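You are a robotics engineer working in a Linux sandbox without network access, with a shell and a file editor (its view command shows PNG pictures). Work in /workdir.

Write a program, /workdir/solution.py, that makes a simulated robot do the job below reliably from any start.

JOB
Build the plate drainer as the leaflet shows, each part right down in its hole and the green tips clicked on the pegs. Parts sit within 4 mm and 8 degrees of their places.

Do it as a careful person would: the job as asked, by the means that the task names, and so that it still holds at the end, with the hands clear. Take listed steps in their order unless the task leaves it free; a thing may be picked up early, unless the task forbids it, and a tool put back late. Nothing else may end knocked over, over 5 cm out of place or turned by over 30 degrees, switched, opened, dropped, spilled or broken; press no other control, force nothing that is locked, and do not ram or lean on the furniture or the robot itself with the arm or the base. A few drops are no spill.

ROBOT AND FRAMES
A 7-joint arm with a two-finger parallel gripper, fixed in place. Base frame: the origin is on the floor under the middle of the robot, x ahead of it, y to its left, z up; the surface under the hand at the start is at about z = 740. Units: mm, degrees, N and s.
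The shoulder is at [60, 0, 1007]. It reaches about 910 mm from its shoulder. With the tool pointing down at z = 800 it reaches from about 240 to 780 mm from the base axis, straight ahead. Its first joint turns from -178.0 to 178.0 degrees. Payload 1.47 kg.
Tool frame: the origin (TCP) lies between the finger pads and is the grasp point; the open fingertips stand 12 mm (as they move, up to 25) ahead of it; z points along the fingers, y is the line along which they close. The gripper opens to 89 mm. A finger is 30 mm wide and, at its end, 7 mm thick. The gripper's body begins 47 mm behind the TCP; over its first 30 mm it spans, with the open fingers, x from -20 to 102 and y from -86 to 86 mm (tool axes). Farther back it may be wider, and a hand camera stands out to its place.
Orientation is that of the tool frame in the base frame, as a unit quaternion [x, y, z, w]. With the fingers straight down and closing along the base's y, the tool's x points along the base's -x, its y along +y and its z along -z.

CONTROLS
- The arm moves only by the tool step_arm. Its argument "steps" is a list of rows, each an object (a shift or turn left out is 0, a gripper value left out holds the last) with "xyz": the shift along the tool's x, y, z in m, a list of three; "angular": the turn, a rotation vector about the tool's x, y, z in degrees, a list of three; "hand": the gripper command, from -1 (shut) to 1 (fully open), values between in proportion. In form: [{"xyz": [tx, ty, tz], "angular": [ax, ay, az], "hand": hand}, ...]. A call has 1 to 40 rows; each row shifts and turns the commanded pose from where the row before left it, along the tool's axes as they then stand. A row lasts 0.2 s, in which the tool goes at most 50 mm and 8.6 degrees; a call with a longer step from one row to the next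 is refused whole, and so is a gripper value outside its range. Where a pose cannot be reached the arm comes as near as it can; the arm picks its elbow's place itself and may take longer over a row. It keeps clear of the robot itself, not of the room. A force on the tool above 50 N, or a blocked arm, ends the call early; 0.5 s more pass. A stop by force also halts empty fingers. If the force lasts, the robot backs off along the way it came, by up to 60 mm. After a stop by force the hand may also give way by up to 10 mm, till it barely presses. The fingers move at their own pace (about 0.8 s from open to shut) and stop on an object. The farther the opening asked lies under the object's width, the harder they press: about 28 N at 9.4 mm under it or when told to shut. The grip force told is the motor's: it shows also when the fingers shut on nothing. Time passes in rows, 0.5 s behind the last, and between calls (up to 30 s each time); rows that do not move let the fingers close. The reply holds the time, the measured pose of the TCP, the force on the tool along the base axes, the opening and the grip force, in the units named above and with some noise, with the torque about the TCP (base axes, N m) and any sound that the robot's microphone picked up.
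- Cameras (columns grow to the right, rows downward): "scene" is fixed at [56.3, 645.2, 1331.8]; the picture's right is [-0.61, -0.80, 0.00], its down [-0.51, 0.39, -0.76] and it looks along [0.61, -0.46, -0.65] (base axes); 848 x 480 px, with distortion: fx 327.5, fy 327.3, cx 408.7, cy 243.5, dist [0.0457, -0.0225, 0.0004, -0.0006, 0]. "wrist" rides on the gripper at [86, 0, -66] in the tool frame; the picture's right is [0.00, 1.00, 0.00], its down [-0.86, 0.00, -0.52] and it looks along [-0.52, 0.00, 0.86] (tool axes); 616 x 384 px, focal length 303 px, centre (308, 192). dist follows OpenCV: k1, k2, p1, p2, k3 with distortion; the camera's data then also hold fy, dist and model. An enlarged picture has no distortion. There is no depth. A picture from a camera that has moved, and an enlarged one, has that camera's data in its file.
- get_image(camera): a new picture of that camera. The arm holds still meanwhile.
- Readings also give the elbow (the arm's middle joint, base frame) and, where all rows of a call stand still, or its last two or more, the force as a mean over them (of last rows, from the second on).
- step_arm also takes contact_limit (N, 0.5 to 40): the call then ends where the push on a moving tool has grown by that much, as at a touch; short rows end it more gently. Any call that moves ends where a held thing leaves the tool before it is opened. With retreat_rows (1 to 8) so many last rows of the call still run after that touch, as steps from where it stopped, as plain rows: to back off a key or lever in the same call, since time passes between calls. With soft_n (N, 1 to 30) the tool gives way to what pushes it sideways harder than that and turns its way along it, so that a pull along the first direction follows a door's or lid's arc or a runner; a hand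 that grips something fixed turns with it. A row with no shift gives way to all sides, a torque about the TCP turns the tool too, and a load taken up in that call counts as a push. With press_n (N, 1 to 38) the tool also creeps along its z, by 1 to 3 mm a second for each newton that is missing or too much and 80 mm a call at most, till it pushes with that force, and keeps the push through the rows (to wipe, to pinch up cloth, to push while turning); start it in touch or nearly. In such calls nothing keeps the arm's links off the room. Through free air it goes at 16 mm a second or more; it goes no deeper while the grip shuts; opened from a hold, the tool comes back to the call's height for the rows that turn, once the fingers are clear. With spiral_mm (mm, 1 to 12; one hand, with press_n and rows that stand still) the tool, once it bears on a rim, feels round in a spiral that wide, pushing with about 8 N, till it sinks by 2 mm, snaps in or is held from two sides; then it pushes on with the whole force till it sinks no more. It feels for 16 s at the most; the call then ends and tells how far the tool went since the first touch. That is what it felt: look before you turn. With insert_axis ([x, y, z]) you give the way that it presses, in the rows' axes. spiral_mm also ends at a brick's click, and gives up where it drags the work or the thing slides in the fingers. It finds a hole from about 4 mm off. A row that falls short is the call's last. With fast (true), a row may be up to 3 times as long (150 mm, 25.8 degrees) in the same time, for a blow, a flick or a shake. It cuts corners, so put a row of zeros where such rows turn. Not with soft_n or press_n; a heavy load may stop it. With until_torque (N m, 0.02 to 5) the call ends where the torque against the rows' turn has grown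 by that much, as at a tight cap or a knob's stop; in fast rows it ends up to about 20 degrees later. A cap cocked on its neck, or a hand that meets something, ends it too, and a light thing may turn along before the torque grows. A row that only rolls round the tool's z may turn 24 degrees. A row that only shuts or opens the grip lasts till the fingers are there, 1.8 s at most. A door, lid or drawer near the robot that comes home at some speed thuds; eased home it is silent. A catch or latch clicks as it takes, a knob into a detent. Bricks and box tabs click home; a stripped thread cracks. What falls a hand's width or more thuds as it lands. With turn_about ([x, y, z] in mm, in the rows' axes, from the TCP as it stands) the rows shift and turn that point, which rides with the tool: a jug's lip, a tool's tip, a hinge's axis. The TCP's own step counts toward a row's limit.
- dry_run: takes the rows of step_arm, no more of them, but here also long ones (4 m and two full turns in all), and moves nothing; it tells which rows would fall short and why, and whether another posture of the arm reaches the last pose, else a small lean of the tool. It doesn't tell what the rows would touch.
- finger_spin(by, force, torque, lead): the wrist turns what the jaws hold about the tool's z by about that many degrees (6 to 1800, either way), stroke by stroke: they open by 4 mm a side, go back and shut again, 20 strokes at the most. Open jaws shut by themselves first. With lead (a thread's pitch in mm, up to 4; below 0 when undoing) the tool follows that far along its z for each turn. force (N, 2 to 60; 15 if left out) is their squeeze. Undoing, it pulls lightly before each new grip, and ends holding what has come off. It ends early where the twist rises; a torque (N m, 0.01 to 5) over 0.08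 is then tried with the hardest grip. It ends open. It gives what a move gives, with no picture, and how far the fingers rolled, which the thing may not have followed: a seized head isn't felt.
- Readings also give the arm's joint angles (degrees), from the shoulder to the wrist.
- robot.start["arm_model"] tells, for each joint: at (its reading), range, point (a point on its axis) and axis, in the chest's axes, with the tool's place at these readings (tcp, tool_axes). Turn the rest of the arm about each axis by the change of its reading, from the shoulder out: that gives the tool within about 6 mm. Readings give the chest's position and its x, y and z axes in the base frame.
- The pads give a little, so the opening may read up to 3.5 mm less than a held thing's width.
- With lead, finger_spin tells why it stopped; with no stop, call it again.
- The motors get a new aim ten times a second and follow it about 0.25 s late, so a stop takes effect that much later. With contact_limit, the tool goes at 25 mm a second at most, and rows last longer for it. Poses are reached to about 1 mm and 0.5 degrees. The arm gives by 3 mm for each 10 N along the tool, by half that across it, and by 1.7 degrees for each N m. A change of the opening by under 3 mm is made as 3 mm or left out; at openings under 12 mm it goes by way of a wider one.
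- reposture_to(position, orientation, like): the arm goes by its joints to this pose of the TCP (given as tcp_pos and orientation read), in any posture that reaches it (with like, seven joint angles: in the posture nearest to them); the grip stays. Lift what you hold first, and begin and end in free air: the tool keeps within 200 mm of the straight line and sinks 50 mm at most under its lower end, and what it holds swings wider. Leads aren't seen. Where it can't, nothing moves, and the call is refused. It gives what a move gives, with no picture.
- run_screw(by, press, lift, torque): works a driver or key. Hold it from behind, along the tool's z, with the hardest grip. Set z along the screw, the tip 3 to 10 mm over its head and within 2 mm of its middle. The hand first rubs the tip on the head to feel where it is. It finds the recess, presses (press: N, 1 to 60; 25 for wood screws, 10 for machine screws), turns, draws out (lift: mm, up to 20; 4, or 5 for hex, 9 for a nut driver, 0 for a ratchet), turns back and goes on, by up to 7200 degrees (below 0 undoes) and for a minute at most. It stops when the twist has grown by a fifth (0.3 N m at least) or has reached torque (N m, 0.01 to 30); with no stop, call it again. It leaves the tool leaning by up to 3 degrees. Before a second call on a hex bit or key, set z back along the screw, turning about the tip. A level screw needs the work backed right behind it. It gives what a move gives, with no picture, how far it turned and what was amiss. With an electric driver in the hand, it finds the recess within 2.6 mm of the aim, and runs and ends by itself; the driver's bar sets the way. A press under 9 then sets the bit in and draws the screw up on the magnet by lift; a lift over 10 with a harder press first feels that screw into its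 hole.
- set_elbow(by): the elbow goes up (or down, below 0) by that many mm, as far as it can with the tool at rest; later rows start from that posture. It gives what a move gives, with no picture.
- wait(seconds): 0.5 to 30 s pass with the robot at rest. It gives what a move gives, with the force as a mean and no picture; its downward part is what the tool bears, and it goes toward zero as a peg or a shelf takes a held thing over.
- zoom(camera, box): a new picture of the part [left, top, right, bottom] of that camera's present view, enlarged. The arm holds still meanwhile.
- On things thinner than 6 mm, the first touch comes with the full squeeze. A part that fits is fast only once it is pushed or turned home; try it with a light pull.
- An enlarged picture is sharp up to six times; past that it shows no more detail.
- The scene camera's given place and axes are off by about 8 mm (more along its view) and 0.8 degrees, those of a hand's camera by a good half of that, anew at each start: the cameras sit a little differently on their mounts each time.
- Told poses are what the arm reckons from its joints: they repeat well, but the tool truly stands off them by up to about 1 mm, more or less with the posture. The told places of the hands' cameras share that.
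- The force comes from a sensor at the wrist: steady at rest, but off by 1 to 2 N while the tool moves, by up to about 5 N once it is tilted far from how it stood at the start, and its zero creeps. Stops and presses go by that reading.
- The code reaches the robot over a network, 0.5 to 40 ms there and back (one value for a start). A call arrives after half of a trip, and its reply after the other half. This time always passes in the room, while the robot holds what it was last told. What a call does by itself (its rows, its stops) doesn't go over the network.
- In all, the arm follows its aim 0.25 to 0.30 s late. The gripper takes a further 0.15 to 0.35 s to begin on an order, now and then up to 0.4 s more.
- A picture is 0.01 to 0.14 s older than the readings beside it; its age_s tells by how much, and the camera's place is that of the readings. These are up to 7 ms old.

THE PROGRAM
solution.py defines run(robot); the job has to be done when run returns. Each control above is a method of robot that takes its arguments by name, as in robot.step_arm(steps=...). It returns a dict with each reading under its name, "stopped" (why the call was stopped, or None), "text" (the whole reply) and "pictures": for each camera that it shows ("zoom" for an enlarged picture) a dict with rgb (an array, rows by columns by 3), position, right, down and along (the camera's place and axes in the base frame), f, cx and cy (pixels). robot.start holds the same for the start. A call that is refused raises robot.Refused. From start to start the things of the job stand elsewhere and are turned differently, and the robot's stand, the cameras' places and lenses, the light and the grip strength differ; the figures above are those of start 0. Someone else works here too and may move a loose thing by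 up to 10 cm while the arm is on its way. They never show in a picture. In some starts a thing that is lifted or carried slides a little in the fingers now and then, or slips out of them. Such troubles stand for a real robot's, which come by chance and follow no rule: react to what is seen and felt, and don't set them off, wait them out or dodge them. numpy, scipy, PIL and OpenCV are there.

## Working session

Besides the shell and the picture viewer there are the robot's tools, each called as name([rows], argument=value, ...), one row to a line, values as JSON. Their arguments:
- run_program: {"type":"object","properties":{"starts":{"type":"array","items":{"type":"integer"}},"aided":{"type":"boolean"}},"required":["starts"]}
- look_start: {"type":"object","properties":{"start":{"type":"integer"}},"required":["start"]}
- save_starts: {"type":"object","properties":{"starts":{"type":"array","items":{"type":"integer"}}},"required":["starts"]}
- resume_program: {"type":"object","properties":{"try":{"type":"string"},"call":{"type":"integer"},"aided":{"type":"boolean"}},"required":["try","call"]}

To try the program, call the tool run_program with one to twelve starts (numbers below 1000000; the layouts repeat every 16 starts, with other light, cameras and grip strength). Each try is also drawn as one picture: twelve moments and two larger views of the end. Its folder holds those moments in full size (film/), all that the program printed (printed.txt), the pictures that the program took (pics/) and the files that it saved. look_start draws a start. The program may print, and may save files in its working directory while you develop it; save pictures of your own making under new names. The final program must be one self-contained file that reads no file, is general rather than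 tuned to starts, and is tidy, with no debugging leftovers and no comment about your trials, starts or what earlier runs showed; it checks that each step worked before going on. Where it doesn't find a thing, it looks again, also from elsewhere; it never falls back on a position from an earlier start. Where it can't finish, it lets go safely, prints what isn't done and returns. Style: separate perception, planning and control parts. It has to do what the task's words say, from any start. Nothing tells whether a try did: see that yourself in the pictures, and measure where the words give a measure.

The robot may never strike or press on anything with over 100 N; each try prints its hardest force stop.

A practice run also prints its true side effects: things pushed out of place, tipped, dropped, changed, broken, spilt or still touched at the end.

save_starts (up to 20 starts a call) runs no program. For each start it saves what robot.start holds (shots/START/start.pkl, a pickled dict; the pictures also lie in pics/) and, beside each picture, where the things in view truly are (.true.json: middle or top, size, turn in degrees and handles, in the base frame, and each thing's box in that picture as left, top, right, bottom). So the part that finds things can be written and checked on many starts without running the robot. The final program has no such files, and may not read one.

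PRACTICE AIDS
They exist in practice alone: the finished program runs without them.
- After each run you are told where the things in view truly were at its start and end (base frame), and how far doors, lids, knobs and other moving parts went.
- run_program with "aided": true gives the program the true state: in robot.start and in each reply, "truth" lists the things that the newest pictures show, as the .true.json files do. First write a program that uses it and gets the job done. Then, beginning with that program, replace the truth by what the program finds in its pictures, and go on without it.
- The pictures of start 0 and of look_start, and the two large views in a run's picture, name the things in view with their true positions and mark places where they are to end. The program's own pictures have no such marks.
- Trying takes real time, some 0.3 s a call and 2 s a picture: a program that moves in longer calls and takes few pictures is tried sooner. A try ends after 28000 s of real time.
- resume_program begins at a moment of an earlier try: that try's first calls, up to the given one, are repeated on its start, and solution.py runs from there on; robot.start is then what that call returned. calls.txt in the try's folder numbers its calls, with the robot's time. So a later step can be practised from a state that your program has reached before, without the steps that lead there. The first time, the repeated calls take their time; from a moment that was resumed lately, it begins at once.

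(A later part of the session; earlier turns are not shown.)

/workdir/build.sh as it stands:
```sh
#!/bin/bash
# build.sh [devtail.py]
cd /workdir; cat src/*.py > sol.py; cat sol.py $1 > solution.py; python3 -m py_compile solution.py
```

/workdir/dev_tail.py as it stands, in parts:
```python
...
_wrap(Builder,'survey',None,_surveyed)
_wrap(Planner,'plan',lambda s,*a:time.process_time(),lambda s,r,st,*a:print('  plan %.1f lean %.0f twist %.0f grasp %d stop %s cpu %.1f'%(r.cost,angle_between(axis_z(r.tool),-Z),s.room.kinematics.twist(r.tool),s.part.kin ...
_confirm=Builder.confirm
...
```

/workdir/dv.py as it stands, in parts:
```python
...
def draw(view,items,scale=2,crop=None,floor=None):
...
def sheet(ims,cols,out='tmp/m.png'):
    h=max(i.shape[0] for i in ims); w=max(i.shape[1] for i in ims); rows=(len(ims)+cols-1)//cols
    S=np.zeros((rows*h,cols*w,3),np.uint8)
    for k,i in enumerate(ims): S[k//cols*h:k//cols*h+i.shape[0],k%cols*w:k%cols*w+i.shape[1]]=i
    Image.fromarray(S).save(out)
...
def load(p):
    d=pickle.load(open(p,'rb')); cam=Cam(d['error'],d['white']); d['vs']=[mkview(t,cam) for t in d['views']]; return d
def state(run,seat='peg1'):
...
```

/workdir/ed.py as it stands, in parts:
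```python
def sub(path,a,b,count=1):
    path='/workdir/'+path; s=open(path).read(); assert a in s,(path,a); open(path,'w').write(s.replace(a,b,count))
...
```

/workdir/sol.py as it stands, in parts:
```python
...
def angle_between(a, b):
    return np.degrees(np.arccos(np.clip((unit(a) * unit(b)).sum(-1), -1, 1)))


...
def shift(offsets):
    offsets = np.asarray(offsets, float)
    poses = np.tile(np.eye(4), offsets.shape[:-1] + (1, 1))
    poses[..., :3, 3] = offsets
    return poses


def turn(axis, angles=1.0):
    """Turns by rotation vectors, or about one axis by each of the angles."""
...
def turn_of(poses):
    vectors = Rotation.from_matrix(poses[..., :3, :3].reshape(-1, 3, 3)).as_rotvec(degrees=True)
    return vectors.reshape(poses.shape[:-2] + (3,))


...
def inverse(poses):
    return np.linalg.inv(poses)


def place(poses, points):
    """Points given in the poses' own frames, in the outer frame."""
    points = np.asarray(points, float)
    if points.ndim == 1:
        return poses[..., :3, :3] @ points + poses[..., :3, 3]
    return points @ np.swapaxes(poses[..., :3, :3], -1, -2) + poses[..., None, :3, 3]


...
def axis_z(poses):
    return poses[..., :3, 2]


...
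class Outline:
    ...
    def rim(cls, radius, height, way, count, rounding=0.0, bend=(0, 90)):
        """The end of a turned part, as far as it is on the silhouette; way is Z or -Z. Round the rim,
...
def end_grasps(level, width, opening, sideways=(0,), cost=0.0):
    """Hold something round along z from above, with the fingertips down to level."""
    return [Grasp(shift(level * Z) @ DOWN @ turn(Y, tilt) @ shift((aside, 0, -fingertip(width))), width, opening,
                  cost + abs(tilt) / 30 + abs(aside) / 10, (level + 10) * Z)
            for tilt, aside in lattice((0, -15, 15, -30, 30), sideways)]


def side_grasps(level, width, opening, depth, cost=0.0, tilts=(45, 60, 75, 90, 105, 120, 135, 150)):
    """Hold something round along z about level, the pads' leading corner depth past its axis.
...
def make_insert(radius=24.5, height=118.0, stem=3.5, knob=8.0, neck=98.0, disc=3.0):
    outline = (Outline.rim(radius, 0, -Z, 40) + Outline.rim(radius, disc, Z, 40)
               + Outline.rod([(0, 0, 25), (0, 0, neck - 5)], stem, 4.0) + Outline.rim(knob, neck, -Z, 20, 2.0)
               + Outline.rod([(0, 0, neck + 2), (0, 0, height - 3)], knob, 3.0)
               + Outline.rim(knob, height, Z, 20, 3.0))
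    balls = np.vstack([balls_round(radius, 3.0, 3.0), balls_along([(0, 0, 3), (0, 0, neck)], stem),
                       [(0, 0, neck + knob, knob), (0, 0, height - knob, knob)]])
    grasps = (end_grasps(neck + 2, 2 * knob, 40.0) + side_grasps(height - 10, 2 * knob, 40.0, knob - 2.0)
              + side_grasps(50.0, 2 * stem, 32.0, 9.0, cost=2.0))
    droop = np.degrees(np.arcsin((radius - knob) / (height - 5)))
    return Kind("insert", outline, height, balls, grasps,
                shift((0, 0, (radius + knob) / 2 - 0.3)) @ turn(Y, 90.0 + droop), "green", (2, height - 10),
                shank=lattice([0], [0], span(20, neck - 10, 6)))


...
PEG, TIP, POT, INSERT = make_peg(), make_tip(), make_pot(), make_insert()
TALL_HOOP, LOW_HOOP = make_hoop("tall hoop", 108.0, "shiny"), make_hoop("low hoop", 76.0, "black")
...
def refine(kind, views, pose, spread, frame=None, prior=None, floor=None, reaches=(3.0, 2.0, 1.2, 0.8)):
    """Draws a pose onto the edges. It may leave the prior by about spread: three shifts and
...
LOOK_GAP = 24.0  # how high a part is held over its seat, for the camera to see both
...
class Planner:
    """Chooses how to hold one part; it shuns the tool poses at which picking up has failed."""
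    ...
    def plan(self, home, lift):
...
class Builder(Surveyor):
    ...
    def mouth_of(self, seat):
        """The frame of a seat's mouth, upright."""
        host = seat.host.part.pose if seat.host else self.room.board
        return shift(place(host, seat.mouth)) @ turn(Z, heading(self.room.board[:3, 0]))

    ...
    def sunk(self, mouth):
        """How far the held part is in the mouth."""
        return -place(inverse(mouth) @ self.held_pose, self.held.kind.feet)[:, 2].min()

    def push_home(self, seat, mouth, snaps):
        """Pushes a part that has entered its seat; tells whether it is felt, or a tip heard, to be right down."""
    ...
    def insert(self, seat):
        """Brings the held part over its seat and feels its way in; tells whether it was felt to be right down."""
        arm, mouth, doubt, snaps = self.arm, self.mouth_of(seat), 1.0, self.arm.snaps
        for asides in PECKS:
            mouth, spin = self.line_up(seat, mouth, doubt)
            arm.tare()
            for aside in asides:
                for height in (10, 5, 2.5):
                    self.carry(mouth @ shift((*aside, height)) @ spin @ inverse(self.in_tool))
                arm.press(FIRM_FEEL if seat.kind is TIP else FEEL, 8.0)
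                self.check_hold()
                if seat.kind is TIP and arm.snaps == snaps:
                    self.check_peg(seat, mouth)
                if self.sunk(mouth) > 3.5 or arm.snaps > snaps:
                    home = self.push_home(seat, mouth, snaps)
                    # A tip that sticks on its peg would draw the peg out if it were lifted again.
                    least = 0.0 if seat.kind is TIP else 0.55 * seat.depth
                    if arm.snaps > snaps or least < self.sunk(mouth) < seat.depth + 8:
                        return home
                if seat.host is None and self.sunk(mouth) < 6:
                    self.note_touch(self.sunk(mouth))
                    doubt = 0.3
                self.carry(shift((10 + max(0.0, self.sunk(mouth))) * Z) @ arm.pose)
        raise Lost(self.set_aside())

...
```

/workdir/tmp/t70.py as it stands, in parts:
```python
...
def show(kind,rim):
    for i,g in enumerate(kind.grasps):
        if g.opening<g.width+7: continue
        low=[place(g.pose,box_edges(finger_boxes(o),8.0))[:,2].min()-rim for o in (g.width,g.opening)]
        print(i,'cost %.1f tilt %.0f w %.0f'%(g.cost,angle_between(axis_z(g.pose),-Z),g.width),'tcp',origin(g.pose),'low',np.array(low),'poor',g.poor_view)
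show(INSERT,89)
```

```bash
cd /workdir; sed -n '337,380p;514,562p' src/30_perception.py; cat t60.py | head -50; sed -n 30,60p dv.py
```

```text
            away = inverse(frame) @ pose @ inverse(prior) @ frame
            matrix, pull = np.diag(stiffness), -stiffness * np.r_[origin(away), turn_of(away)]
            shares = []
            for eye, points, planes, weights, found, scale in matches:
                points = place(pose @ start, points)
                gaps = ((points - eye) * planes).sum(1)
                levers = np.radians(np.cross(points - origin(frame), planes))
                rows = np.hstack([planes @ frame[:3, :3], levers @ frame[:3, :3]])
                noise = 0.12 + 0.4 * scale
                trust = found * weights * 60 / kind.outline.weight.sum() / noise ** 2
                trust = trust / (1 + (gaps / max(noise, reach / 3)) ** 2)
                matrix += rows.T @ (rows * trust[:, None])
                pull -= rows.T @ (gaps * trust)
                shares.append(((found * weights * np.exp(-(gaps / noise / 2.5) ** 2)).sum(), weights.sum()))
            step = np.linalg.solve(matrix, pull)
            pose = frame @ shift(step[:3]) @ turn(step[3:]) @ inverse(frame) @ pose
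    met, seen = np.array(shares).T
    quality = met.sum() / seen.sum() * colour_support(kind, views, pose, floor)
    return Fit(kind, pose, quality, int((met > 0.1 * kind.outline.weight.sum()).sum()))


def home_in(rate, kind, poses, blur, freedom, frame=None, tries=160, shrink=0.75):
    """Random search round one or more rough poses, ever finer; freedom weighs the three shifts and turns."""
    random = np.random.default_rng(0)
    scales = np.array(freedom, float) * np.repeat([0.8, np.degrees(0.8 / kind.size)], 3)
    while blur > 0.9:
        centre = shift(place(poses, kind.middle))[..., None, :, :] if frame is None else frame
        steps = random.normal(size=(tries, 6)) * scales * blur
        steps[0] = 0
        trials = centre @ shift(steps[:, :3]) @ turn(steps[:, 3:]) @ inverse(centre) @ poses[..., None, :, :]
        best = rate(trials, blur).argmax(-1)
        poses = np.take_along_axis(trials, best[..., None, None, None], -3)[..., 0, :, :]
        blur *= shrink
    return poses


def best_fit(kind, views, guesses, blur, spread, floor=None, frame=None, prior=None, reaches=(2.0, 1.2, 0.8)):
    """The fit from the most promising of many guesses."""
    rate = partial(agreement, kind, views, floor=floor)
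    guess = guesses[rate(guesses, blur).argmax()]
    pose = home_in(rate, kind, guess, blur, np.minimum(1, np.array(spread) / (6, 6, 6, 8, 8, 8)), frame)
    return refine(kind, views, pose, spread, frame, guess if prior is None else prior, floor, reaches)


def fit_at_rest(kind, views, pose):
    """Fits a part that stands or lies at about that pose."""
    frame, near = shift(place(pose, kind.middle)), span(-6, 6, 2)
    spread = (4, 4, 0.4, 0.7, 0.7, 0.01 if abs(axis_z(pose)[2]) > 0.9 and kind.round else 5)
    return best_fit(kind, views, variants(pose, frame, near, near), 1.5, spread)


def fit_in_holder(kind, views, pose):
    """Fits a part that stands in a holder at about that pose; a hoop has room to lean there."""
    frame, near = pose @ shift(HOLDER_HEIGHT / 2 * Z), span(-4, 4, 2)
    leans, spread = ([0], (4, 4, 0.4, 0.7, 0.7, 0.01)) if kind.round else (span(-12, 12, 1.5), (2, 2, 0.5, 4, 0.7, 1))
    return best_fit(kind, views, variants(pose, frame, near, near, about_x=leans), 1.5, spread,
                    origin(pose)[2] + HOLDER_HEIGHT, frame)


def fit_in_seat(kind, views, home, pivot, floor, rise):
    """Fits a part that may lean about the pivot, and stand proud of its home pose by up to rise."""
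    leans = span(-4, 4, 2)
    guesses = variants(home, pivot, z=span(0, rise, 2), about_x=leans, about_y=leans if kind.round else [0])
    spread = (0.7, 0.7, 0.2 + rise / 3, *((1.5, 1.5, 0.01) if kind.round else (3, 1, 0.2)))
    searched = best_fit(kind, views, guesses, 1.5, spread, floor, pivot, home)
    direct = refine(kind, views, home, spread, pivot, floor=floor, reaches=(4.0, 3.0, 2.0, 1.2, 0.8))
    return searched if searched.quality > direct.quality + 0.02 else direct


def fit_in_hand(kind, views, expected, pads, doubt, squeeze):
    """Fits a held part: where it is expected, its height doubted by so many mm, or else wherever it may have
    slid. The pads' frame has x along the rod held and y across the pads, which leave it no play about z.
    They narrow the part by a share of its width, the squeeze."""
    squashed = inverse(expected) @ pads @ np.diag([1, 1 - squeeze, 1 + squeeze / 4, 1]) @ inverse(pads) @ expected
    expected = expected @ squashed
    shifts = np.where(abs(pads[2, :3]) > 0.7, doubt, (2.0, 0.8, 2.0))
    turns = np.array([0.01 if kind.round else 4, 3, 0.4 if kind in HELD_UPRIGHT else 1.5])
    freedom = np.minimum(1, np.r_[shifts / 2, turns / 3])
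    rough = home_in(partial(agreement, kind, views), kind, expected, 2.5, freedom, pads)
    fit = max((refine(kind, views, pose, np.r_[shifts, turns], pads, expected) for pose in (expected, rough)),
              key=lambda fit: fit.quality)
    # A peg that has slid along itself still fits well, as its sides make up most of its outline.
    sure, steps = (0.9, 8) if kind is PEG else (0.8, 4)
    for doubtful, way, swung, blur in ((sure, 3, 21, 2.5), (0.6, 4, 60, 4.0)):
        if fit.quality < doubtful:
            lengthwise, sideways = (np.arange(-count, count + 1) * way for count in (steps, 4))
            swings = np.linspace(-swung, swung, 15 if swung < 30 else 21)
            guesses = variants(expected, pads, lengthwise, [0], sideways, [0] if kind.round else swings, swings)
            slid = best_fit(kind, views, guesses, blur, (4, 0.8, 4, *(turns * (1, 2, 1))), frame=pads)
            fit = slid if slid.quality > fit.quality + 0.1 else fit
    fit.pose = fit.pose @ inverse(squashed)
    return fit

from dv import *
import sol
fs=sorted(glob.glob('runs/026*/o*_peg[1-4]_seat.pkl'))[::3]
def run(d,pose,prior):
    cam=Cam(d['error'],d['white']); views=[mkview(t,cam) for t in d['views']]
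    tool=d['tool']; rod=axis_z(prior); across=tool[:3,1]
    pads=pose_from([rod,across,np.cross(rod,across)],place(prior,(PEG.height-18)*Z))
    return sol.fit_in_hand(PEG,views,prior,pads,1.0,0.0)
res={}
t0=time.time()
for f in fs:
    d=pickle.load(open(f,'rb')); true=d['items'][0][1]; tool=d['tool']
    row=[]
    for s,side,sw in ((0,0,0),(-5,0,0),(3,0,0),(6,0,0),(10,0,0),(16,0,0),(24,0,0),(8,4,5),(14,-5,-6)):
        piv=pose_from(tool[:3,:3].T,place(true,(PEG.height-18)*Z))
        prior=shift(s*axis_z(true)+side*tool[:3,0])@piv@turn(Y,sw)@inverse(piv)@true
        r=run(d,true,prior); e=origin(r.pose)-origin(true)
        row.append('%.2f/%4.1f,%5.1f'%(r.quality,length(e[:2]),e[2]))
    print(f[9:16],*row,sep=' | ')
print(time.time()-t0)
for f in sorted(glob.glob('runs/027_start11/o02[2-6]_peg4_seat.pkl')):
    d=pickle.load(open(f,'rb')); r=run(d,None,d['prior']); print('%.2f'%r.quality,origin(inverse(d['tool'])@r.pose),origin(inverse(d['tool'])@d['prior']),angle_between(axis_z(r.pose),Z).round(1))
    for k,i in enumerate(ims): S[k//cols*h:k//cols*h+i.shape[0],k%cols*w:k%cols*w+i.shape[1]]=i
    Image.fromarray(S).save(out)
NAMES={'cutlery pot':'pot','pot drain insert':'insert','peg tip':'tip','glass peg':'peg','tall plate hoop':'tall hoop','low saucer hoop':'low hoop'}
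def truth(st):
    t=json.load(open(glob.glob(f'shots/{st%16}/pics/*scene.true.json')[0]))
    t=t.get('things',t) if isinstance(t,dict) else t
    return [(NAMES[x['name']],np.array(x['centre']),x['tilt'],x['yaw']) for x in t if x['name'] in NAMES]
def nearest(st,kind,pose):
    m=place(pose,kind.middle); c=[(length(x[1]-m),m-x[1],x[2]) for x in truth(st) if x[0]==kind.name]
    return min(c,key=lambda a:a[0])[1:] if c else None
def offline(st,path=None,cls=None):
    B,cam,vs=survey(path or f'runs/008_start{st}/survey.pkl')
    S=(cls or Surveyor).__new__(cls or Surveyor); start=pickle.load(open(f'shots/{st%16}/start.pkl','rb'))
    S.kinematics=Kinematics(start); S.room=Room(S.kinematics,740.); S.room.board=B; S.room.fixtures=[None]
    S.find_board=lambda: vs[:5]
    sets=[vs[5:8],vs[8:11]]
    S.look_from_round=lambda c,d,n: sets.pop(0) if sets else []
    return S,vs
KN={k.name:k for k in KIT}; KN['board']=BOARD
def load(p):
    d=pickle.load(open(p,'rb')); cam=Cam(d['error'],d['white']); d['vs']=[mkview(t,cam) for t in d['views']]; return d
def state(run,seat='peg1'):
    d=pickle.load(open(f'runs/{run}/state_{seat}.pkl','rb')); R=Room(Kinematics(d['start']),d['level']); R.board=d['board']
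    R.parts=[Part(KN[n],p) for n,p,s in d['parts']]; R.supports=[Slab(*s) for s in d['supports']]; R.fixtures=[Slab(*s) for s in d['fixtures']]; R.supports[1]=BoardSlab(R.board)
    seats=leaflet_steps(); old=[f for f in R.fixtures if abs(f.high[0]-57)<.1]
    if old:
        R.fixtures=[f for f in R.fixtures if f not in old]; ps=np.array([f.pose for f in old]); R.supports.append(Slab(shift((*origin(ps).mean(0)[:2],R.table_level+10))@turn(Z,heading(ps[:,:3,0].mean(0))),(*-RACK_HALF,0),(*RACK_HALF,16)))
    for p,(n,_,s) in zip(R.parts,d['parts']):
        if s: p.seat=[x for x in seats if x.name==s][0]; p.seat.part=p
    return R,Cam(d['error'],d['white']),seats,d
def runviews(run,cam,upto,opening=12.2):
```

```bash
cd /workdir; cat > tmp/t71.py <<'P'
from dv import *
import sol
rng=np.random.default_rng(0)
ims=[]
for n in (33,34,36,41,44,49):
    d=load(glob.glob('runs/029_start50/o%03d_hoop3_seat.pkl'%n)[0]); K=TALL_HOOP; p=d['items'][0][1]; vs=d['vs'][:1]
    fits=[]
    for i in range(120):
        c=shift(place(p,K.middle)); s=rng.normal(size=6)*(2.5,2.5,3.5,2,3,1.5)
        g=c@shift(s[:3])@turn(s[3:])@inverse(c)@p
        g=sol.refine(K,vs,g,(30,30,30,20,20,20),reaches=(4,3,2,1.2,.8)).pose
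        fits.append(sol.refine(K,vs,g,(30,30,30,20,20,20),reaches=(1.2,.8)))
    fits.sort(key=lambda f:-f.quality)
    B=inverse(d['board'])
    q0=sol.refine(K,vs,p,(.01,)*6,reaches=(.8,)).quality
    print(n,'orig %.2f'%q0,place(B@p,K.feet).round(1).tolist(),'prior',place(B@d['prior'],K.feet).round(1).tolist())
    for f in fits[:30:6]: print('    %.3f'%f.quality,(place(B@f.pose,K.feet)-place(B@p,K.feet)).round(1).tolist(),'top',place(B@f.pose,105*Z)-place(B@p,105*Z),'rot',turn_of(inverse(p)@f.pose))
    ims.append(draw(vs[0],[(K,p,(255,0,0)),(K,fits[0].pose,(0,255,0))]))
sheet([ims[0],ims[3]],1,'tmp/v.png')
P
python3 tmp/t71.py
```

```text
33 orig 0.81 [[-82.5, 83.0, 24.0], [-2.5, 83.5, 24.0]] prior [[-79.3, 86.0, 24.8], [0.7, 85.9, 24.8]]
    0.932 [[-0.8, 0.4, 4.3], [-0.8, 0.8, 3.8]] top [-0.14 -0.36  4.02] rot [0.54 0.35 0.26]
    0.915 [[1.4, -0.5, 4.4], [1.4, -1.1, 4.9]] top [ 0.8  -0.63  4.68] rot [-0.09 -0.35 -0.41]
    0.880 [[1.2, -0.5, 2.6], [1.2, -0.8, 3.6]] top [-0.18 -0.02  3.12] rot [-0.35 -0.74 -0.18]
    0.851 [[-5.2, 2.0, -2.0], [-5.2, 4.4, -3.4]] top [-3.29  1.39 -2.7 ] rot [1.01 1.02 1.74]
    0.826 [[-0.3, -0.1, -2.6], [-0.3, 0.4, -1.4]] top [-1.81  1.07 -2.05] rot [-0.5  -0.84  0.39]
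34 orig 0.87 [[-83.6, 85.8, 26.2], [-3.6, 87.0, 25.3]] prior [[-81.2, 84.6, 24.2], [-1.2, 84.7, 24.3]]
    0.925 [[1.0, -0.3, 3.1], [1.0, -0.7, 3.0]] top [ 1.2  -1.05  3.05] rot [ 0.33  0.1  -0.29]
    0.918 [[1.1, -0.3, 3.1], [1.1, -0.8, 3.0]] top [ 1.24 -1.06  3.07] rot [ 0.28  0.05 -0.33]
    0.910 [[4.3, -1.5, 5.6], [4.3, -3.5, 6.1]] top [ 3.61 -2.19  5.83] rot [-0.18 -0.37 -1.45]
    0.894 [[3.9, -1.5, 2.5], [3.9, -3.1, 4.0]] top [ 1.97 -1.09  3.27] rot [-0.69 -1.07 -1.12]
    0.861 [[-1.3, 0.6, -2.7], [-1.3, 1.4, -3.1]] top [-0.82  0.24 -2.94] rot [0.4  0.27 0.57]
36 orig 0.85 [[-83.9, 84.0, 24.2], [-3.9, 85.3, 23.1]] prior [[-80.1, 84.5, 23.5], [-0.1, 84.8, 23.7]]
    0.921 [[2.1, -0.6, 6.7], [2.1, -1.6, 6.6]] top [ 2.23 -1.79  6.6 ] rot [ 0.38  0.06 -0.69]
    0.909 [[5.5, -1.9, 8.9], [5.5, -4.6, 9.6]] top [ 4.6  -2.78  9.23] rot [-0.25 -0.5  -1.91]
    0.892 [[2.4, -0.8, 4.8], [2.4, -1.9, 5.2]] top [ 1.86 -1.34  4.99] rot [-0.   -0.32 -0.75]
    0.856 [[-0.1, 0.1, 1.1], [-0.1, 0.2, 0.7]] top [ 0.41 -0.58  0.89] rot [0.43 0.27 0.07]
    0.854 [[-0.1, 0.2, 1.0], [-0.1, 0.3, 0.6]] top [ 0.35 -0.53  0.79] rot [0.41 0.26 0.08]
41 orig 0.87 [[-80.8, 85.8, 24.2], [-0.8, 86.4, 24.0]] prior [[-80.1, 84.9, 23.8], [-0.1, 84.3, 23.7]]
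    0.916 [[-0.6, 0.8, 0.1], [-0.6, 2.5, -0.1]] top [-0.33  0.83 -0.  ] rot [0.46 0.15 1.22]
    0.906 [[-0.7, 1.0, 0.2], [-0.7, 2.8, -0.1]] top [-0.27  0.8   0.02] rot [0.61 0.23 1.31]
    0.902 [[-0.8, 1.1, 0.1], [-0.9, 3.4, -0.2]] top [-0.42  1.21 -0.05] rot [0.57 0.22 1.67]
    0.894 [[-0.9, 1.2, 0.2], [-0.9, 3.6, -0.1]] top [-0.38  1.    0.01] rot [0.76 0.26 1.69]
    0.892 [[-0.7, 1.0, 0.2], [-0.8, 2.9, -0.1]] top [-0.29  0.88  0.02] rot [0.6  0.24 1.36]
44 orig 0.85 [[-81.3, 79.7, 23.9], [-1.3, 79.8, 23.1]] prior [[-80.3, 83.7, 24.0], [-0.3, 83.8, 23.7]]
    0.879 [[-0.4, 0.4, -0.3], [-0.5, 1.8, -0.4]] top [-0.44  1.5  -0.36] rot [-0.24  0.    0.99]
    0.869 [[-0.2, 0.0, -0.4], [-0.2, 0.8, -0.3]] top [-0.43  1.48 -0.38] rot [-0.59 -0.12  0.55]
    0.867 [[-0.8, 0.8, -0.3], [-0.8, 3.3, -0.5]] top [-0.7   1.98 -0.38] rot [0.05 0.04 1.78]
    0.854 [[0.0, -0.2, -0.3], [0.0, -0.2, -0.2]] top [-0.16  0.78 -0.3 ] rot [-0.52 -0.1   0.03]
    0.845 [[-0.0, -0.2, -0.3], [-0.0, 0.0, -0.2]] top [-0.2   0.87 -0.31] rot [-0.52 -0.1   0.12]
49 orig 0.79 [[-80.3, 84.5, 24.3], [-0.3, 85.3, 23.9]] prior [[-80.0, 85.8, 24.0], [0.0, 85.9, 24.2]]
    0.872 [[-0.4, -0.6, -0.4], [-0.4, -0.1, -2.0]] top [ 1.74  0.59 -1.22] rot [-0.49  1.15  0.33]
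    0.864 [[-0.4, -0.6, -0.3], [-0.4, -0.1, -1.9]] top [ 1.65  0.55 -1.14] rot [-0.47  1.13  0.32]
    0.863 [[-0.4, -0.6, -0.3], [-0.4, -0.1, -1.9]] top [ 1.65  0.55 -1.14] rot [-0.48  1.13  0.32]
    0.859 [[-0.4, -0.6, -0.3], [-0.4, -0.1, -1.9]] top [ 1.63  0.55 -1.14] rot [-0.48  1.12  0.32]
    0.850 [[1.7, 1.3, -2.2], [1.7, 1.0, -2.4]] top [ 1.99  1.09 -2.34] rot [ 0.03  0.13 -0.21]
```

View /workdir/tmp/v.png

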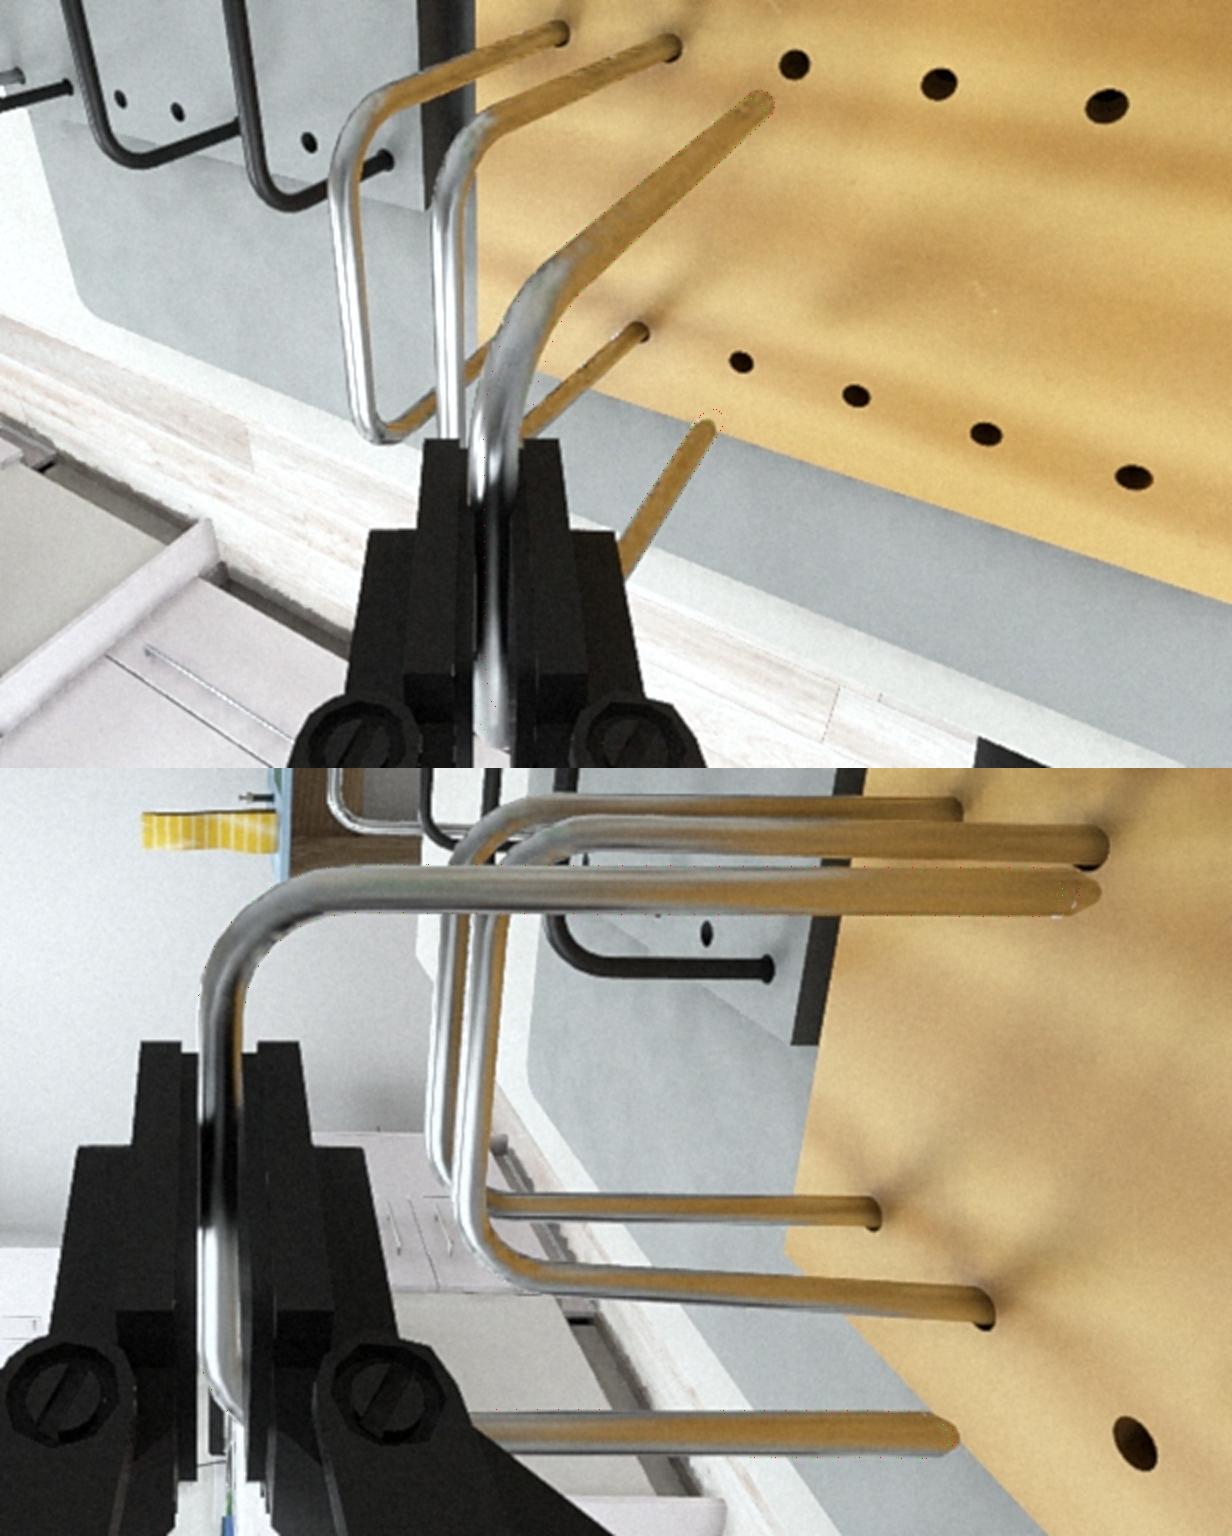

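```bash
cd /workdir; cat > tmp/t72.py <<'P'
import glob,re,ast,collections
tot=collections.Counter()
for f in sorted(glob.glob('runs/0*/log.txt')):
    run=f.split('/')[1]
    if int(run[:3])<19: continue
    for b in open(f).read().split('\n== ')[1:]:
        name=b.split(' t ')[0]
        if name.startswith(('tip','insert')): continue
        seq=[]
        for l in b.split('\n'):
            m=re.match(r'\s+press (\S+) #\d+ from (.*) to (\[\[.*\]\]) F (\[.*\])',l)
            if m:
                z=[p[2] for p in ast.literal_eval(m[3])]; 
                if m[1]=='4': seq.append(['4',min(z)])
                elif m[1] in('8','14') and seq and seq[-1][0] in ('4','8','14'): seq[-1]=[m[1],min(z)]
            elif l.strip().startswith('plan'): seq.append(['|',0])
            elif l.strip().startswith('inhand'): seq.append(['q',float(l.split()[2])])
        P=[s for s in seq if s[0] in('4','8','14')]
        tot[name[:3],min(len(P),5)]+=1
        if any(s[0]!='4' and -16<s[1] for s in P) or len(P)>3:
            print(run,name,' '.join('|' if s[0]=='|' else 'q%.2f'%s[1] if s[0]=='q' else '%.0f'%s[1] for s in seq)[:170])
print(sorted(tot.items()))
P
python3 tmp/t72.py
```

```text
020_start5 hoop 1 | q0.88 -0 q0.87 0 -0 q0.91 0 -0 0 q0.89 -0 0 -0 q0.90 -0 -0 0
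020_start5 hoop 2 | | q0.88 5 q0.85 -0 -1 q0.89 1 0 -0 q0.86 -0 -0 -5 q0.88 -0 -0 -0
021_start14 peg 1 | | q0.71 q0.79 2 q0.81 0 -0 q0.77 -0 0 -0 q0.79 -0 -0 0 q0.81 0 -0 -0 q0.78 | q0.96 -18
021_start14 hoop 5 | q0.86 -6
021_start2 peg 2 | | | q0.86 -0 q0.96 -0 -0 q0.95 0 -0 0 q0.87 -0 -0 -0 q0.88 0 -0 0 q0.80 | q0.95 -19
021_start5 peg 4 | | q0.45 -2 q0.38 -2 0 q0.35 -19
023_start38 hoop 4 | | q0.69 | q0.73 q0.64 -3 q0.82 -0 -0 q0.84 0 0 -0 q0.86 1 -0 0 q0.87 0 -0 0 q0.90 | q0.91 -1 q0.90 -1 0 q0.89 -0 0 -0 q0.84 1 -0 -0 q0.90 0 -0 0 q0.94 | q0.87 | q0.72 -
024_start14 hoop 2 | | q0.85 -15
024_start3 hoop 4 | | | q0.72 -0 q0.86 0 0 q0.71 -0 0 -0 q0.77 0 -0 -0 q0.83 1 -19
026_start48 hoop 6 | | q0.74 -14
027_start11 peg 2 | | q0.92 q0.92 -16
027_start11 peg 4 | q0.78 5 q0.82 -0 -0 q0.81 1 -0 0 q0.81 -1 0 -0 q0.80 0 -0 0 q0.86 | q0.89 q0.92 -17
028_start1 peg 1 | | q0.88 q0.84 -9 q0.80 -12
029_start50 hoop 3 | q0.80 -8 q0.87 -6 -7 q0.87 -9 -10 -10 q0.85 -10 -10 -10 q0.83 -27 -10 -10 q0.77 | q0.75 q0.90 -2 q0.76 -1 -0 q0.80 1 -0 0 q0.85 -1 0 -0 q0.87 -2 1 -0 q0.88 | q0.78 q0.8
029_start51 hoop 4 | | q0.80 -14
029_start62 hoop 7 | | | q0.68 -13
[(('hoo', 0), 18), (('hoo', 1), 316), (('hoo', 2), 27), (('hoo', 5), 5), (('peg', 0), 2), (('peg', 1), 264), (('peg', 2), 7), (('peg', 4), 1), (('peg', 5), 3), (('pot', 0), 2), (('pot', 1), 39), (('pot', 3), 1)]
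```

```bash
cd /workdir; python3 - <<'P'
import glob,re
for f in sorted(glob.glob('runs/0*/log.txt')):
    run=f.split('/')[1]
    if int(run[:3])<19: continue
    t=open(f).read()
    if '== insert' not in t: continue
    b=t.split('== insert')[1]
    pl=re.findall(r'plan (\S+) lean (\d+) twist \S+ grasp (\d+) stop (None|\[)',b)
    if len(pl)==1 and int(pl[0][2])<5: continue
    pr=re.findall(r'press 8 .* to \[\[(.*)\]\]',b); ch=re.findall(r'check q (\S+) off \[(.*)\] tilt (\S+)',b); mo=re.findall(r'mouth q (\S+)',b)
    print(run,[(c,l,g,s[0]) for c,l,g,s in pl],pr,mo,[(c[0],c[2]) for c in ch][:2])
P
```

```text
022_start19 [('0.0', '0', '0', 'N'), ('0.0', '0', '0', 'N'), ('0.0', '0', '0', 'N'), ('0.0', '0', '0', 'N'), ('0.0', '0', '0', 'N'), ('0.0', '0', '0', 'N'), ('0.0', '0', '0', 'N'), ('0.0', '0', '0', 'N'), ('0.0', '0', '0', 'N'), ('0.0', '0', '0', 'N')] [] ['0.45', '0.41', '0.40', '0.43', '0.41', '0.42', '0.41', '0.41', '0.42', '0.39', '0.41', '0.43', '0.41', '0.38', '0.44', '0.38', '0.37', '0.39', '0.38', '0.42', '0.39', '0.40', '0.43', '0.40', '0.39', '0.44', '0.41', '0.39', '0.41', '0.41', '0.46', '0.38', '0.40', '0.37', '0.37', '0.45', '0.32', '0.38', '0.38', '0.49', '0.42', '0.36', '0.41', '0.41', '0.40', '0.40', '0.45', '0.38', '0.42', '0.40'] []
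022_start22 [('10.3', '36', '21', '['), ('4.4', '23', '9', 'N'), ('0.0', '0', '0', 'N')] ['3.3, 0.0, -88.3'] ['0.00', '0.00', '0.00', '0.00', '0.00', '0.51'] [('0.65', '0.6'), ('0.66', '0.6')]
022_start26 [('12.1', '33', '40', '['), ('5.3', '9', '12', 'N')] ['1.1, 0.3, -88.6'] ['0.07'] [('0.62', '2.0'), ('0.63', '0.4')]
023_start38 [('10.2', '37', '21', '['), ('4.3', '23', '9', 'N'), ('0.0', '0', '0', 'N')] ['2.1, -0.1, -88.5'] ['0.00', '0.00', '0.00', '0.00', '0.00', '0.50'] [('0.57', '0.4'), ('0.72', '1.2')]
026_start42 [('13.5', '36', '40', '['), ('5.5', '8', '12', 'N')] ['0.7, 1.3, -89.2'] ['0.18'] [('0.64', '1.5'), ('0.69', '0.2')]
027_start0 [('0.0', '0', '0', 'N'), ('0.0', '1', '0', 'N')] ['2.2, -0.3, -88.5'] ['0.45'] [('0.56', '0.7'), ('0.74', '0.5')]
029_start54 [('11.9', '30', '32', '['), ('5.1', '23', '10', 'N')] ['0.5, 0.5, -91.2'] ['0.22'] [('0.00', '0.0'), ('0.00', '0.0')]
```

```bash
cd /workdir; cat ed.py; cat > tmp/e80.py <<'P'
from ed import *
sub(K,'''    grasps = (end_grasps(neck + 2, 2 * knob, 40.0) + side_grasps(height - 10, 2 * knob, 40.0, knob - 2.0)
              + side_grasps(50.0, 2 * stem, 32.0, 9.0, cost=2.0))
''','''    grasps = side_grasps(height - 10, 2 * knob, 40.0, knob - 2.0) + side_grasps(50.0, 2 * stem, 32.0, 9.0, cost=2.0)
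    # From the side, the fingers would hide the pot's mouth and come very near its rim.
    for grasp in grasps:
        grasp.poor_view = 12.0
    grasps += end_grasps(neck + 2, 2 * knob, 40.0)
''')
sub(B,'''                if self.sunk(mouth) > 3.5 or arm.snaps > snaps:
                    home = self.push_home(seat, mouth, snaps)
                    # A tip that sticks on its peg would draw the peg out if it were lifted again.
                    least = 0.0 if seat.kind is TIP else 0.55 * seat.depth
                    if arm.snaps > snaps or least < self.sunk(mouth) < seat.depth + 8:
                        return home
                if seat.host is None and self.sunk(mouth) < 6:
''','''                if self.sunk(mouth) > 3.5 or arm.snaps > snaps:
                    home = self.push_home(seat, mouth, snaps)
                    if arm.snaps > snaps or entered < self.sunk(mouth) < seat.depth + 8:
                        return home
                if seat.host is None and self.sunk(mouth) < entered:
''')
sub(B,'''        arm, mouth, doubt, snaps = self.arm, self.mouth_of(seat), 1.0, self.arm.snaps
''','''        arm, mouth, doubt, snaps = self.arm, self.mouth_of(seat), 1.0, self.arm.snaps
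        # A tip that sticks on its peg would draw the peg out if it were lifted again.
        entered = 0.0 if seat.kind is TIP else 0.55 * seat.depth
''')
P
python3 tmp/e80.py && ./build.sh; cat > tmp/t73.py <<'P'
from dv import *
for run in ('029_start54','026_start42','023_start38','022_start26'):
    R,cam,seats,d=state(run,'insert'); part=[p for p in R.parts if p.kind is INSERT][0]; seat=seats[-1]
    home=shift(place(seat.host.part.pose,seat.mouth))@shift(-seat.depth*Z)
    for i in range(4):
        t0=time.time(); pl=Planner(R,part).plan(home,seat.depth+LOOK_GAP)
        print(run,'from',place(inverse(R.board),part.middle).round(),'tilt %.0f'%angle_between(axis_z(part.pose),Z),'cost %.1f'%pl.cost,'grasp',INSERT.grasps.index(pl.grasp),'w',pl.grasp.width,'gtilt %.0f'%angle_between(axis_z(pl.grasp.pose),-Z),'lean %.0f'%angle_between(axis_z(pl.tool),-Z),'cpu %.1f'%(time.time()-t0))
        if pl.stopover is None: break
        part.pose=pl.stopover
P
python3 tmp/t73.py
```

```text
def sub(path,a,b,count=1):
    path='/workdir/'+path; s=open(path).read(); assert a in s,(path,a); open(path,'w').write(s.replace(a,b,count))
def between(path,a,b,new):
    path='/workdir/'+path; s=open(path).read(); i=s.index(a); j=s.index(b,i+1) if b else len(s); open(path,'w').write(s[:i]+new+s[j:])
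G,K,V,P,C,J,B,D='src/10_geometry.py','src/20_kit.py','src/30_perception.py','src/40_planning.py','src/50_control.py','src/60_job.py','src/70_build.py','dev_tail.py'
029_start54 from [ 249. -280.  -21.] tilt 99 cost 22.9 grasp 21 w 16.0 gtilt 135 lean 36 cpu 41.5
029_start54 from [   4. -515.  -20.] tilt 98 cost 3.7 grasp 9 w 16.0 gtilt 75 lean 23 cpu 12.5
029_start54 from [-116. -516.   23.] tilt 0 cost 0.0 grasp 0 w 16.0 gtilt 0 lean 0 cpu 0.4
026_start42 from [ 257. -272.  -20.] tilt 98 cost 24.2 grasp 40 w 7.0 gtilt 135 lean 37 cpu 39.2
026_start42 from [-128. -336.  -10.] tilt 98 cost 3.6 grasp 8 w 16.0 gtilt 60 lean 38 cpu 3.9
026_start42 from [-128. -336.   33.] tilt 0 cost 0.0 grasp 0 w 16.0 gtilt 0 lean 0 cpu 0.3
023_start38 from [ 249. -281.  -21.] tilt 99 cost 22.9 grasp 21 w 16.0 gtilt 135 lean 36 cpu 34.3
023_start38 from [  28. -360.  -10.] tilt 98 cost 4.0 grasp 9 w 16.0 gtilt 75 lean 23 cpu 11.7
023_start38 from [  28. -240.   33.] tilt 0 cost 0.0 grasp 0 w 16.0 gtilt 0 lean 0 cpu 0.3
022_start26 from [ 258. -272.  -21.] tilt 99 cost 24.2 grasp 40 w 7.0 gtilt 135 lean 36 cpu 31.5
022_start26 from [-128. -348.  -10.] tilt 98 cost 3.6 grasp 8 w 16.0 gtilt 60 lean 38 cpu 3.2
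022_start26 from [-128. -348.   33.] tilt 0 cost 0.0 grasp 0 w 16.0 gtilt 0 lean 0 cpu 0.2
```

```bash
cd /workdir; sed -i 's/grasp.poor_view = 12.0/grasp.poor_view = 14.0/' src/20_kit.py; cat mkdev.py; python3 mkdev.py resume=029_start54:insert
```

```text
"""mkdev.py [resume=run:seat[:lost]] [drops=all|hoop,peg..] [seed=N] [upto=seatname] [extra=file] -> solution.py for practice"""
import sys,base64,os,pickle
o=dict(a.split('=') for a in sys.argv[1:])
os.system('./build.sh dev_tail.py')
s='\nOPT=%r\n'%o
if 'resume' in o:
    run,seat,*lost=o['resume'].split(':')
    b=open(f'runs/{run}/state_{seat}.pkl','rb').read(); print('call',pickle.loads(b)['call'])
    s+='import base64\nST=pickle.loads(base64.b64decode(%r))\n'%base64.b64encode(b)+'''
_init2=Builder.__init__
def _rinit(s,robot):
    st=dict(ST['start']); st.update(robot.set_elbow(by=0.1) if 'tcp_pos' not in robot.start else robot.start); st['pictures']=robot.get_image(camera='wrist')['pictures']; st['arm_model']=ST['start']['arm_model']; robot.start=st
    _init2(s,robot); R=s.room; KN={k.name:k for k in KIT}
    R.board,R.table_level=ST['board'],ST['level']; R.parts=[Part(KN[n],p) for n,p,_ in ST['parts']]
    R.supports=[Slab(*x) for x in ST['supports']]; R.supports[1]=BoardSlab(R.board); R.fixtures=[Slab(*x) for x in ST['fixtures']]
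    old=[f for f in R.fixtures if abs(f.high[0]-57)<.1]
    if old:
        R.fixtures=[f for f in R.fixtures if f not in old]; ps=np.array([f.pose for f in old]); R.supports.append(Slab(shift((*origin(ps).mean(0)[:2],R.table_level+10))@turn(Z,heading(ps[:,:3,0].mean(0))),(*-RACK_HALF,0),(*RACK_HALF,16)))
    s.camera.error,s.camera.white=ST['error'],ST['white']
    for p,(n,_,name) in zip(R.parts,ST['parts']):
        if name: p.seat=[x for x in s.to_do if x.name==name][0]; p.seat.part=p
    s.survey=lambda:None
    lost=OPT['resume'].split(':')[2:]
    if lost:
        def survey():
            DEV['seat']='lost'; kind=[x for x in s.to_do if x.part is None][0].kind
            p=min([p for p in R.parts if p.kind is kind and p.seat is None],key=lambda p:length((p.middle-origin(s.arm.pose))[:2]) if lost[0]=='near' else length(p.middle-origin(R.board)))
            p.pose=shift((origin(s.arm.pose)-p.middle)*(1,1,0))@p.pose; s.relocate(p)
        s.survey=survey
Builder.__init__=_rinit
'''
s+='''
_fill=Builder.fill
def _fill2(s,seat):
    if DEV.get('done') or seat.part or seat.kind in DEV.setdefault('skip',[]) or (seat.host and not seat.host.part): return
    if OPT.get('keep'):
        try: _fill(s,seat)
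        except Trouble as e:
            print('FAILED',seat.name,e); DEV['skip'].append(seat.kind); DEV['done']=len(DEV['skip'])>=int(OPT['keep']); s.withdraw()
    else: _fill(s,seat)
    if seat.name.replace(' ','')==OPT.get('upto'): DEV['done']=True
Builder.fill=_fill2
'''
if 'drops' in o:
    s+='''
_way=Room.way_out; _follow=Arm.follow; _legs=Room.route
def _way2(s,*a):
    rng=DEV.setdefault('rng',np.random.default_rng(int(OPT.get('seed',0))+int(abs(s.board[0,3])*1000))); name=DEV['seat']
    if name not in DEV.setdefault('dropped',[]) and (OPT['drops']=='all' or any(name.replace(' ','').startswith(k) for k in OPT['drops'].split(','))):
        DEV['dropped'].append(name)
        if rng.random()<float(OPT.get('p',1)): DEV['arm']='early' if rng.random()<float(OPT.get('early',.65)) else 'any'
    return _way(s,*a)
def _legs2(s,*a):
    legs=_legs(s,*a)
    how=DEV.pop('arm',None) if legs else None
    if how: DEV['left']=int(DEV['rng'].integers(0,min(sum(map(len,legs)),5 if how=='early' else 99)))
    return legs
def _follow2(s,poses,**k):
    if 'left' not in DEV: return _follow(s,poses,**k)
    n=DEV.pop('left')
    if n>=len(poses): DEV['left']=n-len(poses); return _follow(s,poses,**k)
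    step=s.step; B=DEV['B']
    def st(rows,**k):
        rows[max(0,n-2)]['hand']=min(1,2*(B.grasp.width+8)/WIDEST-1); return step(rows,**k)
    s.step=st; _follow(s,poses[:n+1],**k); del s.step
    s.step([{}]*3); print('DROP',DEV['seat'],_inb(origin(s.pose)).round()); s.grip(0.0); return False
Room.way_out=_way2; Room.route=_legs2; Arm.follow=_follow2
'''
if 'extra' in o: s+=open(o['extra']).read()
open('solution.py','a').write(s)
call 386
```

resume_program(try="029_start54", call=386)

```text
start 54: the program ran to its end; ended at 716 s after 59 calls; force stops 0; side effects: none; picture: runs/030_start54/film.png
truly, at the start (base frame, mm): tall plate hoop middle [22.0, 741.0, 804.0], turned -45.0 degrees; tall plate hoop middle [69.0, 695.0, 804.0], turned -45.0 degrees; tall plate hoop middle [92.0, 671.0, 804.0], turned -45.0 degrees; tall plate hoop middle [139.0, 625.0, 804.0], turned -45.0 degrees; low saucer hoop middle [48.0, 716.0, 788.0], turned -45.0 degrees; low saucer hoop middle [118.0, 646.0, 788.0], turned -45.0 degrees; low saucer hoop middle [165.0, 599.0, 788.0], turned -45.0 degrees; glass peg middle [442.0, 258.0, 807.0], turned -45.0 degrees; glass peg middle [482.0, 218.0, 807.0], turned -45.0 degrees; glass peg middle [521.0, 179.0, 807.0], turned -45.0 degrees; glass peg middle [561.0, 139.0, 807.0], turned -45.0 degrees; cutlery pot middle [565.0, 306.0, 797.0], turned -150.0 degrees; pot drain insert middle [696.0, 432.0, 756.0], turned 130.0 degrees; peg tip middle [345.0, 238.0, 761.0], turned -74.0 degrees; peg tip middle [409.0, 126.0, 761.0], turned 70.0 degrees; peg tip middle [495.0, 158.0, 761.0], turned 49.0 degrees
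truly, at the end (base frame, mm): tall plate hoop middle [253.0, 468.0, 812.0], turned -45.0 degrees; tall plate hoop middle [231.0, 491.0, 812.0], turned -45.0 degrees; tall plate hoop middle [210.0, 512.0, 812.0], turned -45.0 degrees; tall plate hoop middle [191.0, 530.0, 812.0], turned -45.0 degrees; low saucer hoop middle [317.0, 404.0, 796.0], turned -45.0 degrees; low saucer hoop middle [297.0, 424.0, 796.0], turned -45.0 degrees; low saucer hoop middle [276.0, 446.0, 796.0], turned 135.0 degrees; glass peg middle [285.0, 589.0, 815.0], turned 7.0 degrees; glass peg middle [341.0, 533.0, 815.0], turned 11.0 degrees; glass peg middle [398.0, 476.0, 815.0], turned -20.0 degrees; glass peg middle [454.0, 419.0, 815.0], turned -13.0 degrees; cutlery pot middle [375.0, 347.0, 805.0], turned 78.0 degrees; pot drain insert middle [374.0, 347.0, 821.0], turned 102.0 degrees; peg tip middle [285.0, 589.0, 872.0], turned -42.0 degrees; peg tip middle [341.0, 533.0, 872.0], turned -75.0 degrees; peg tip middle [398.0, 476.0, 872.0], turned 13.0 degrees
The plate drainer is built.  insert {'press 4 ': 1, 'check q': 2}
cpu 48 calls 59
```

```bash
cd /workdir; python3 mkdev.py; rm -rf tmp/src_031; cp -r src tmp/src_031; du -sh runs; df -h /workdir | tail -1
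```

```text
11G	runs
/dev/vda        252G   12G   70G  15% /
```

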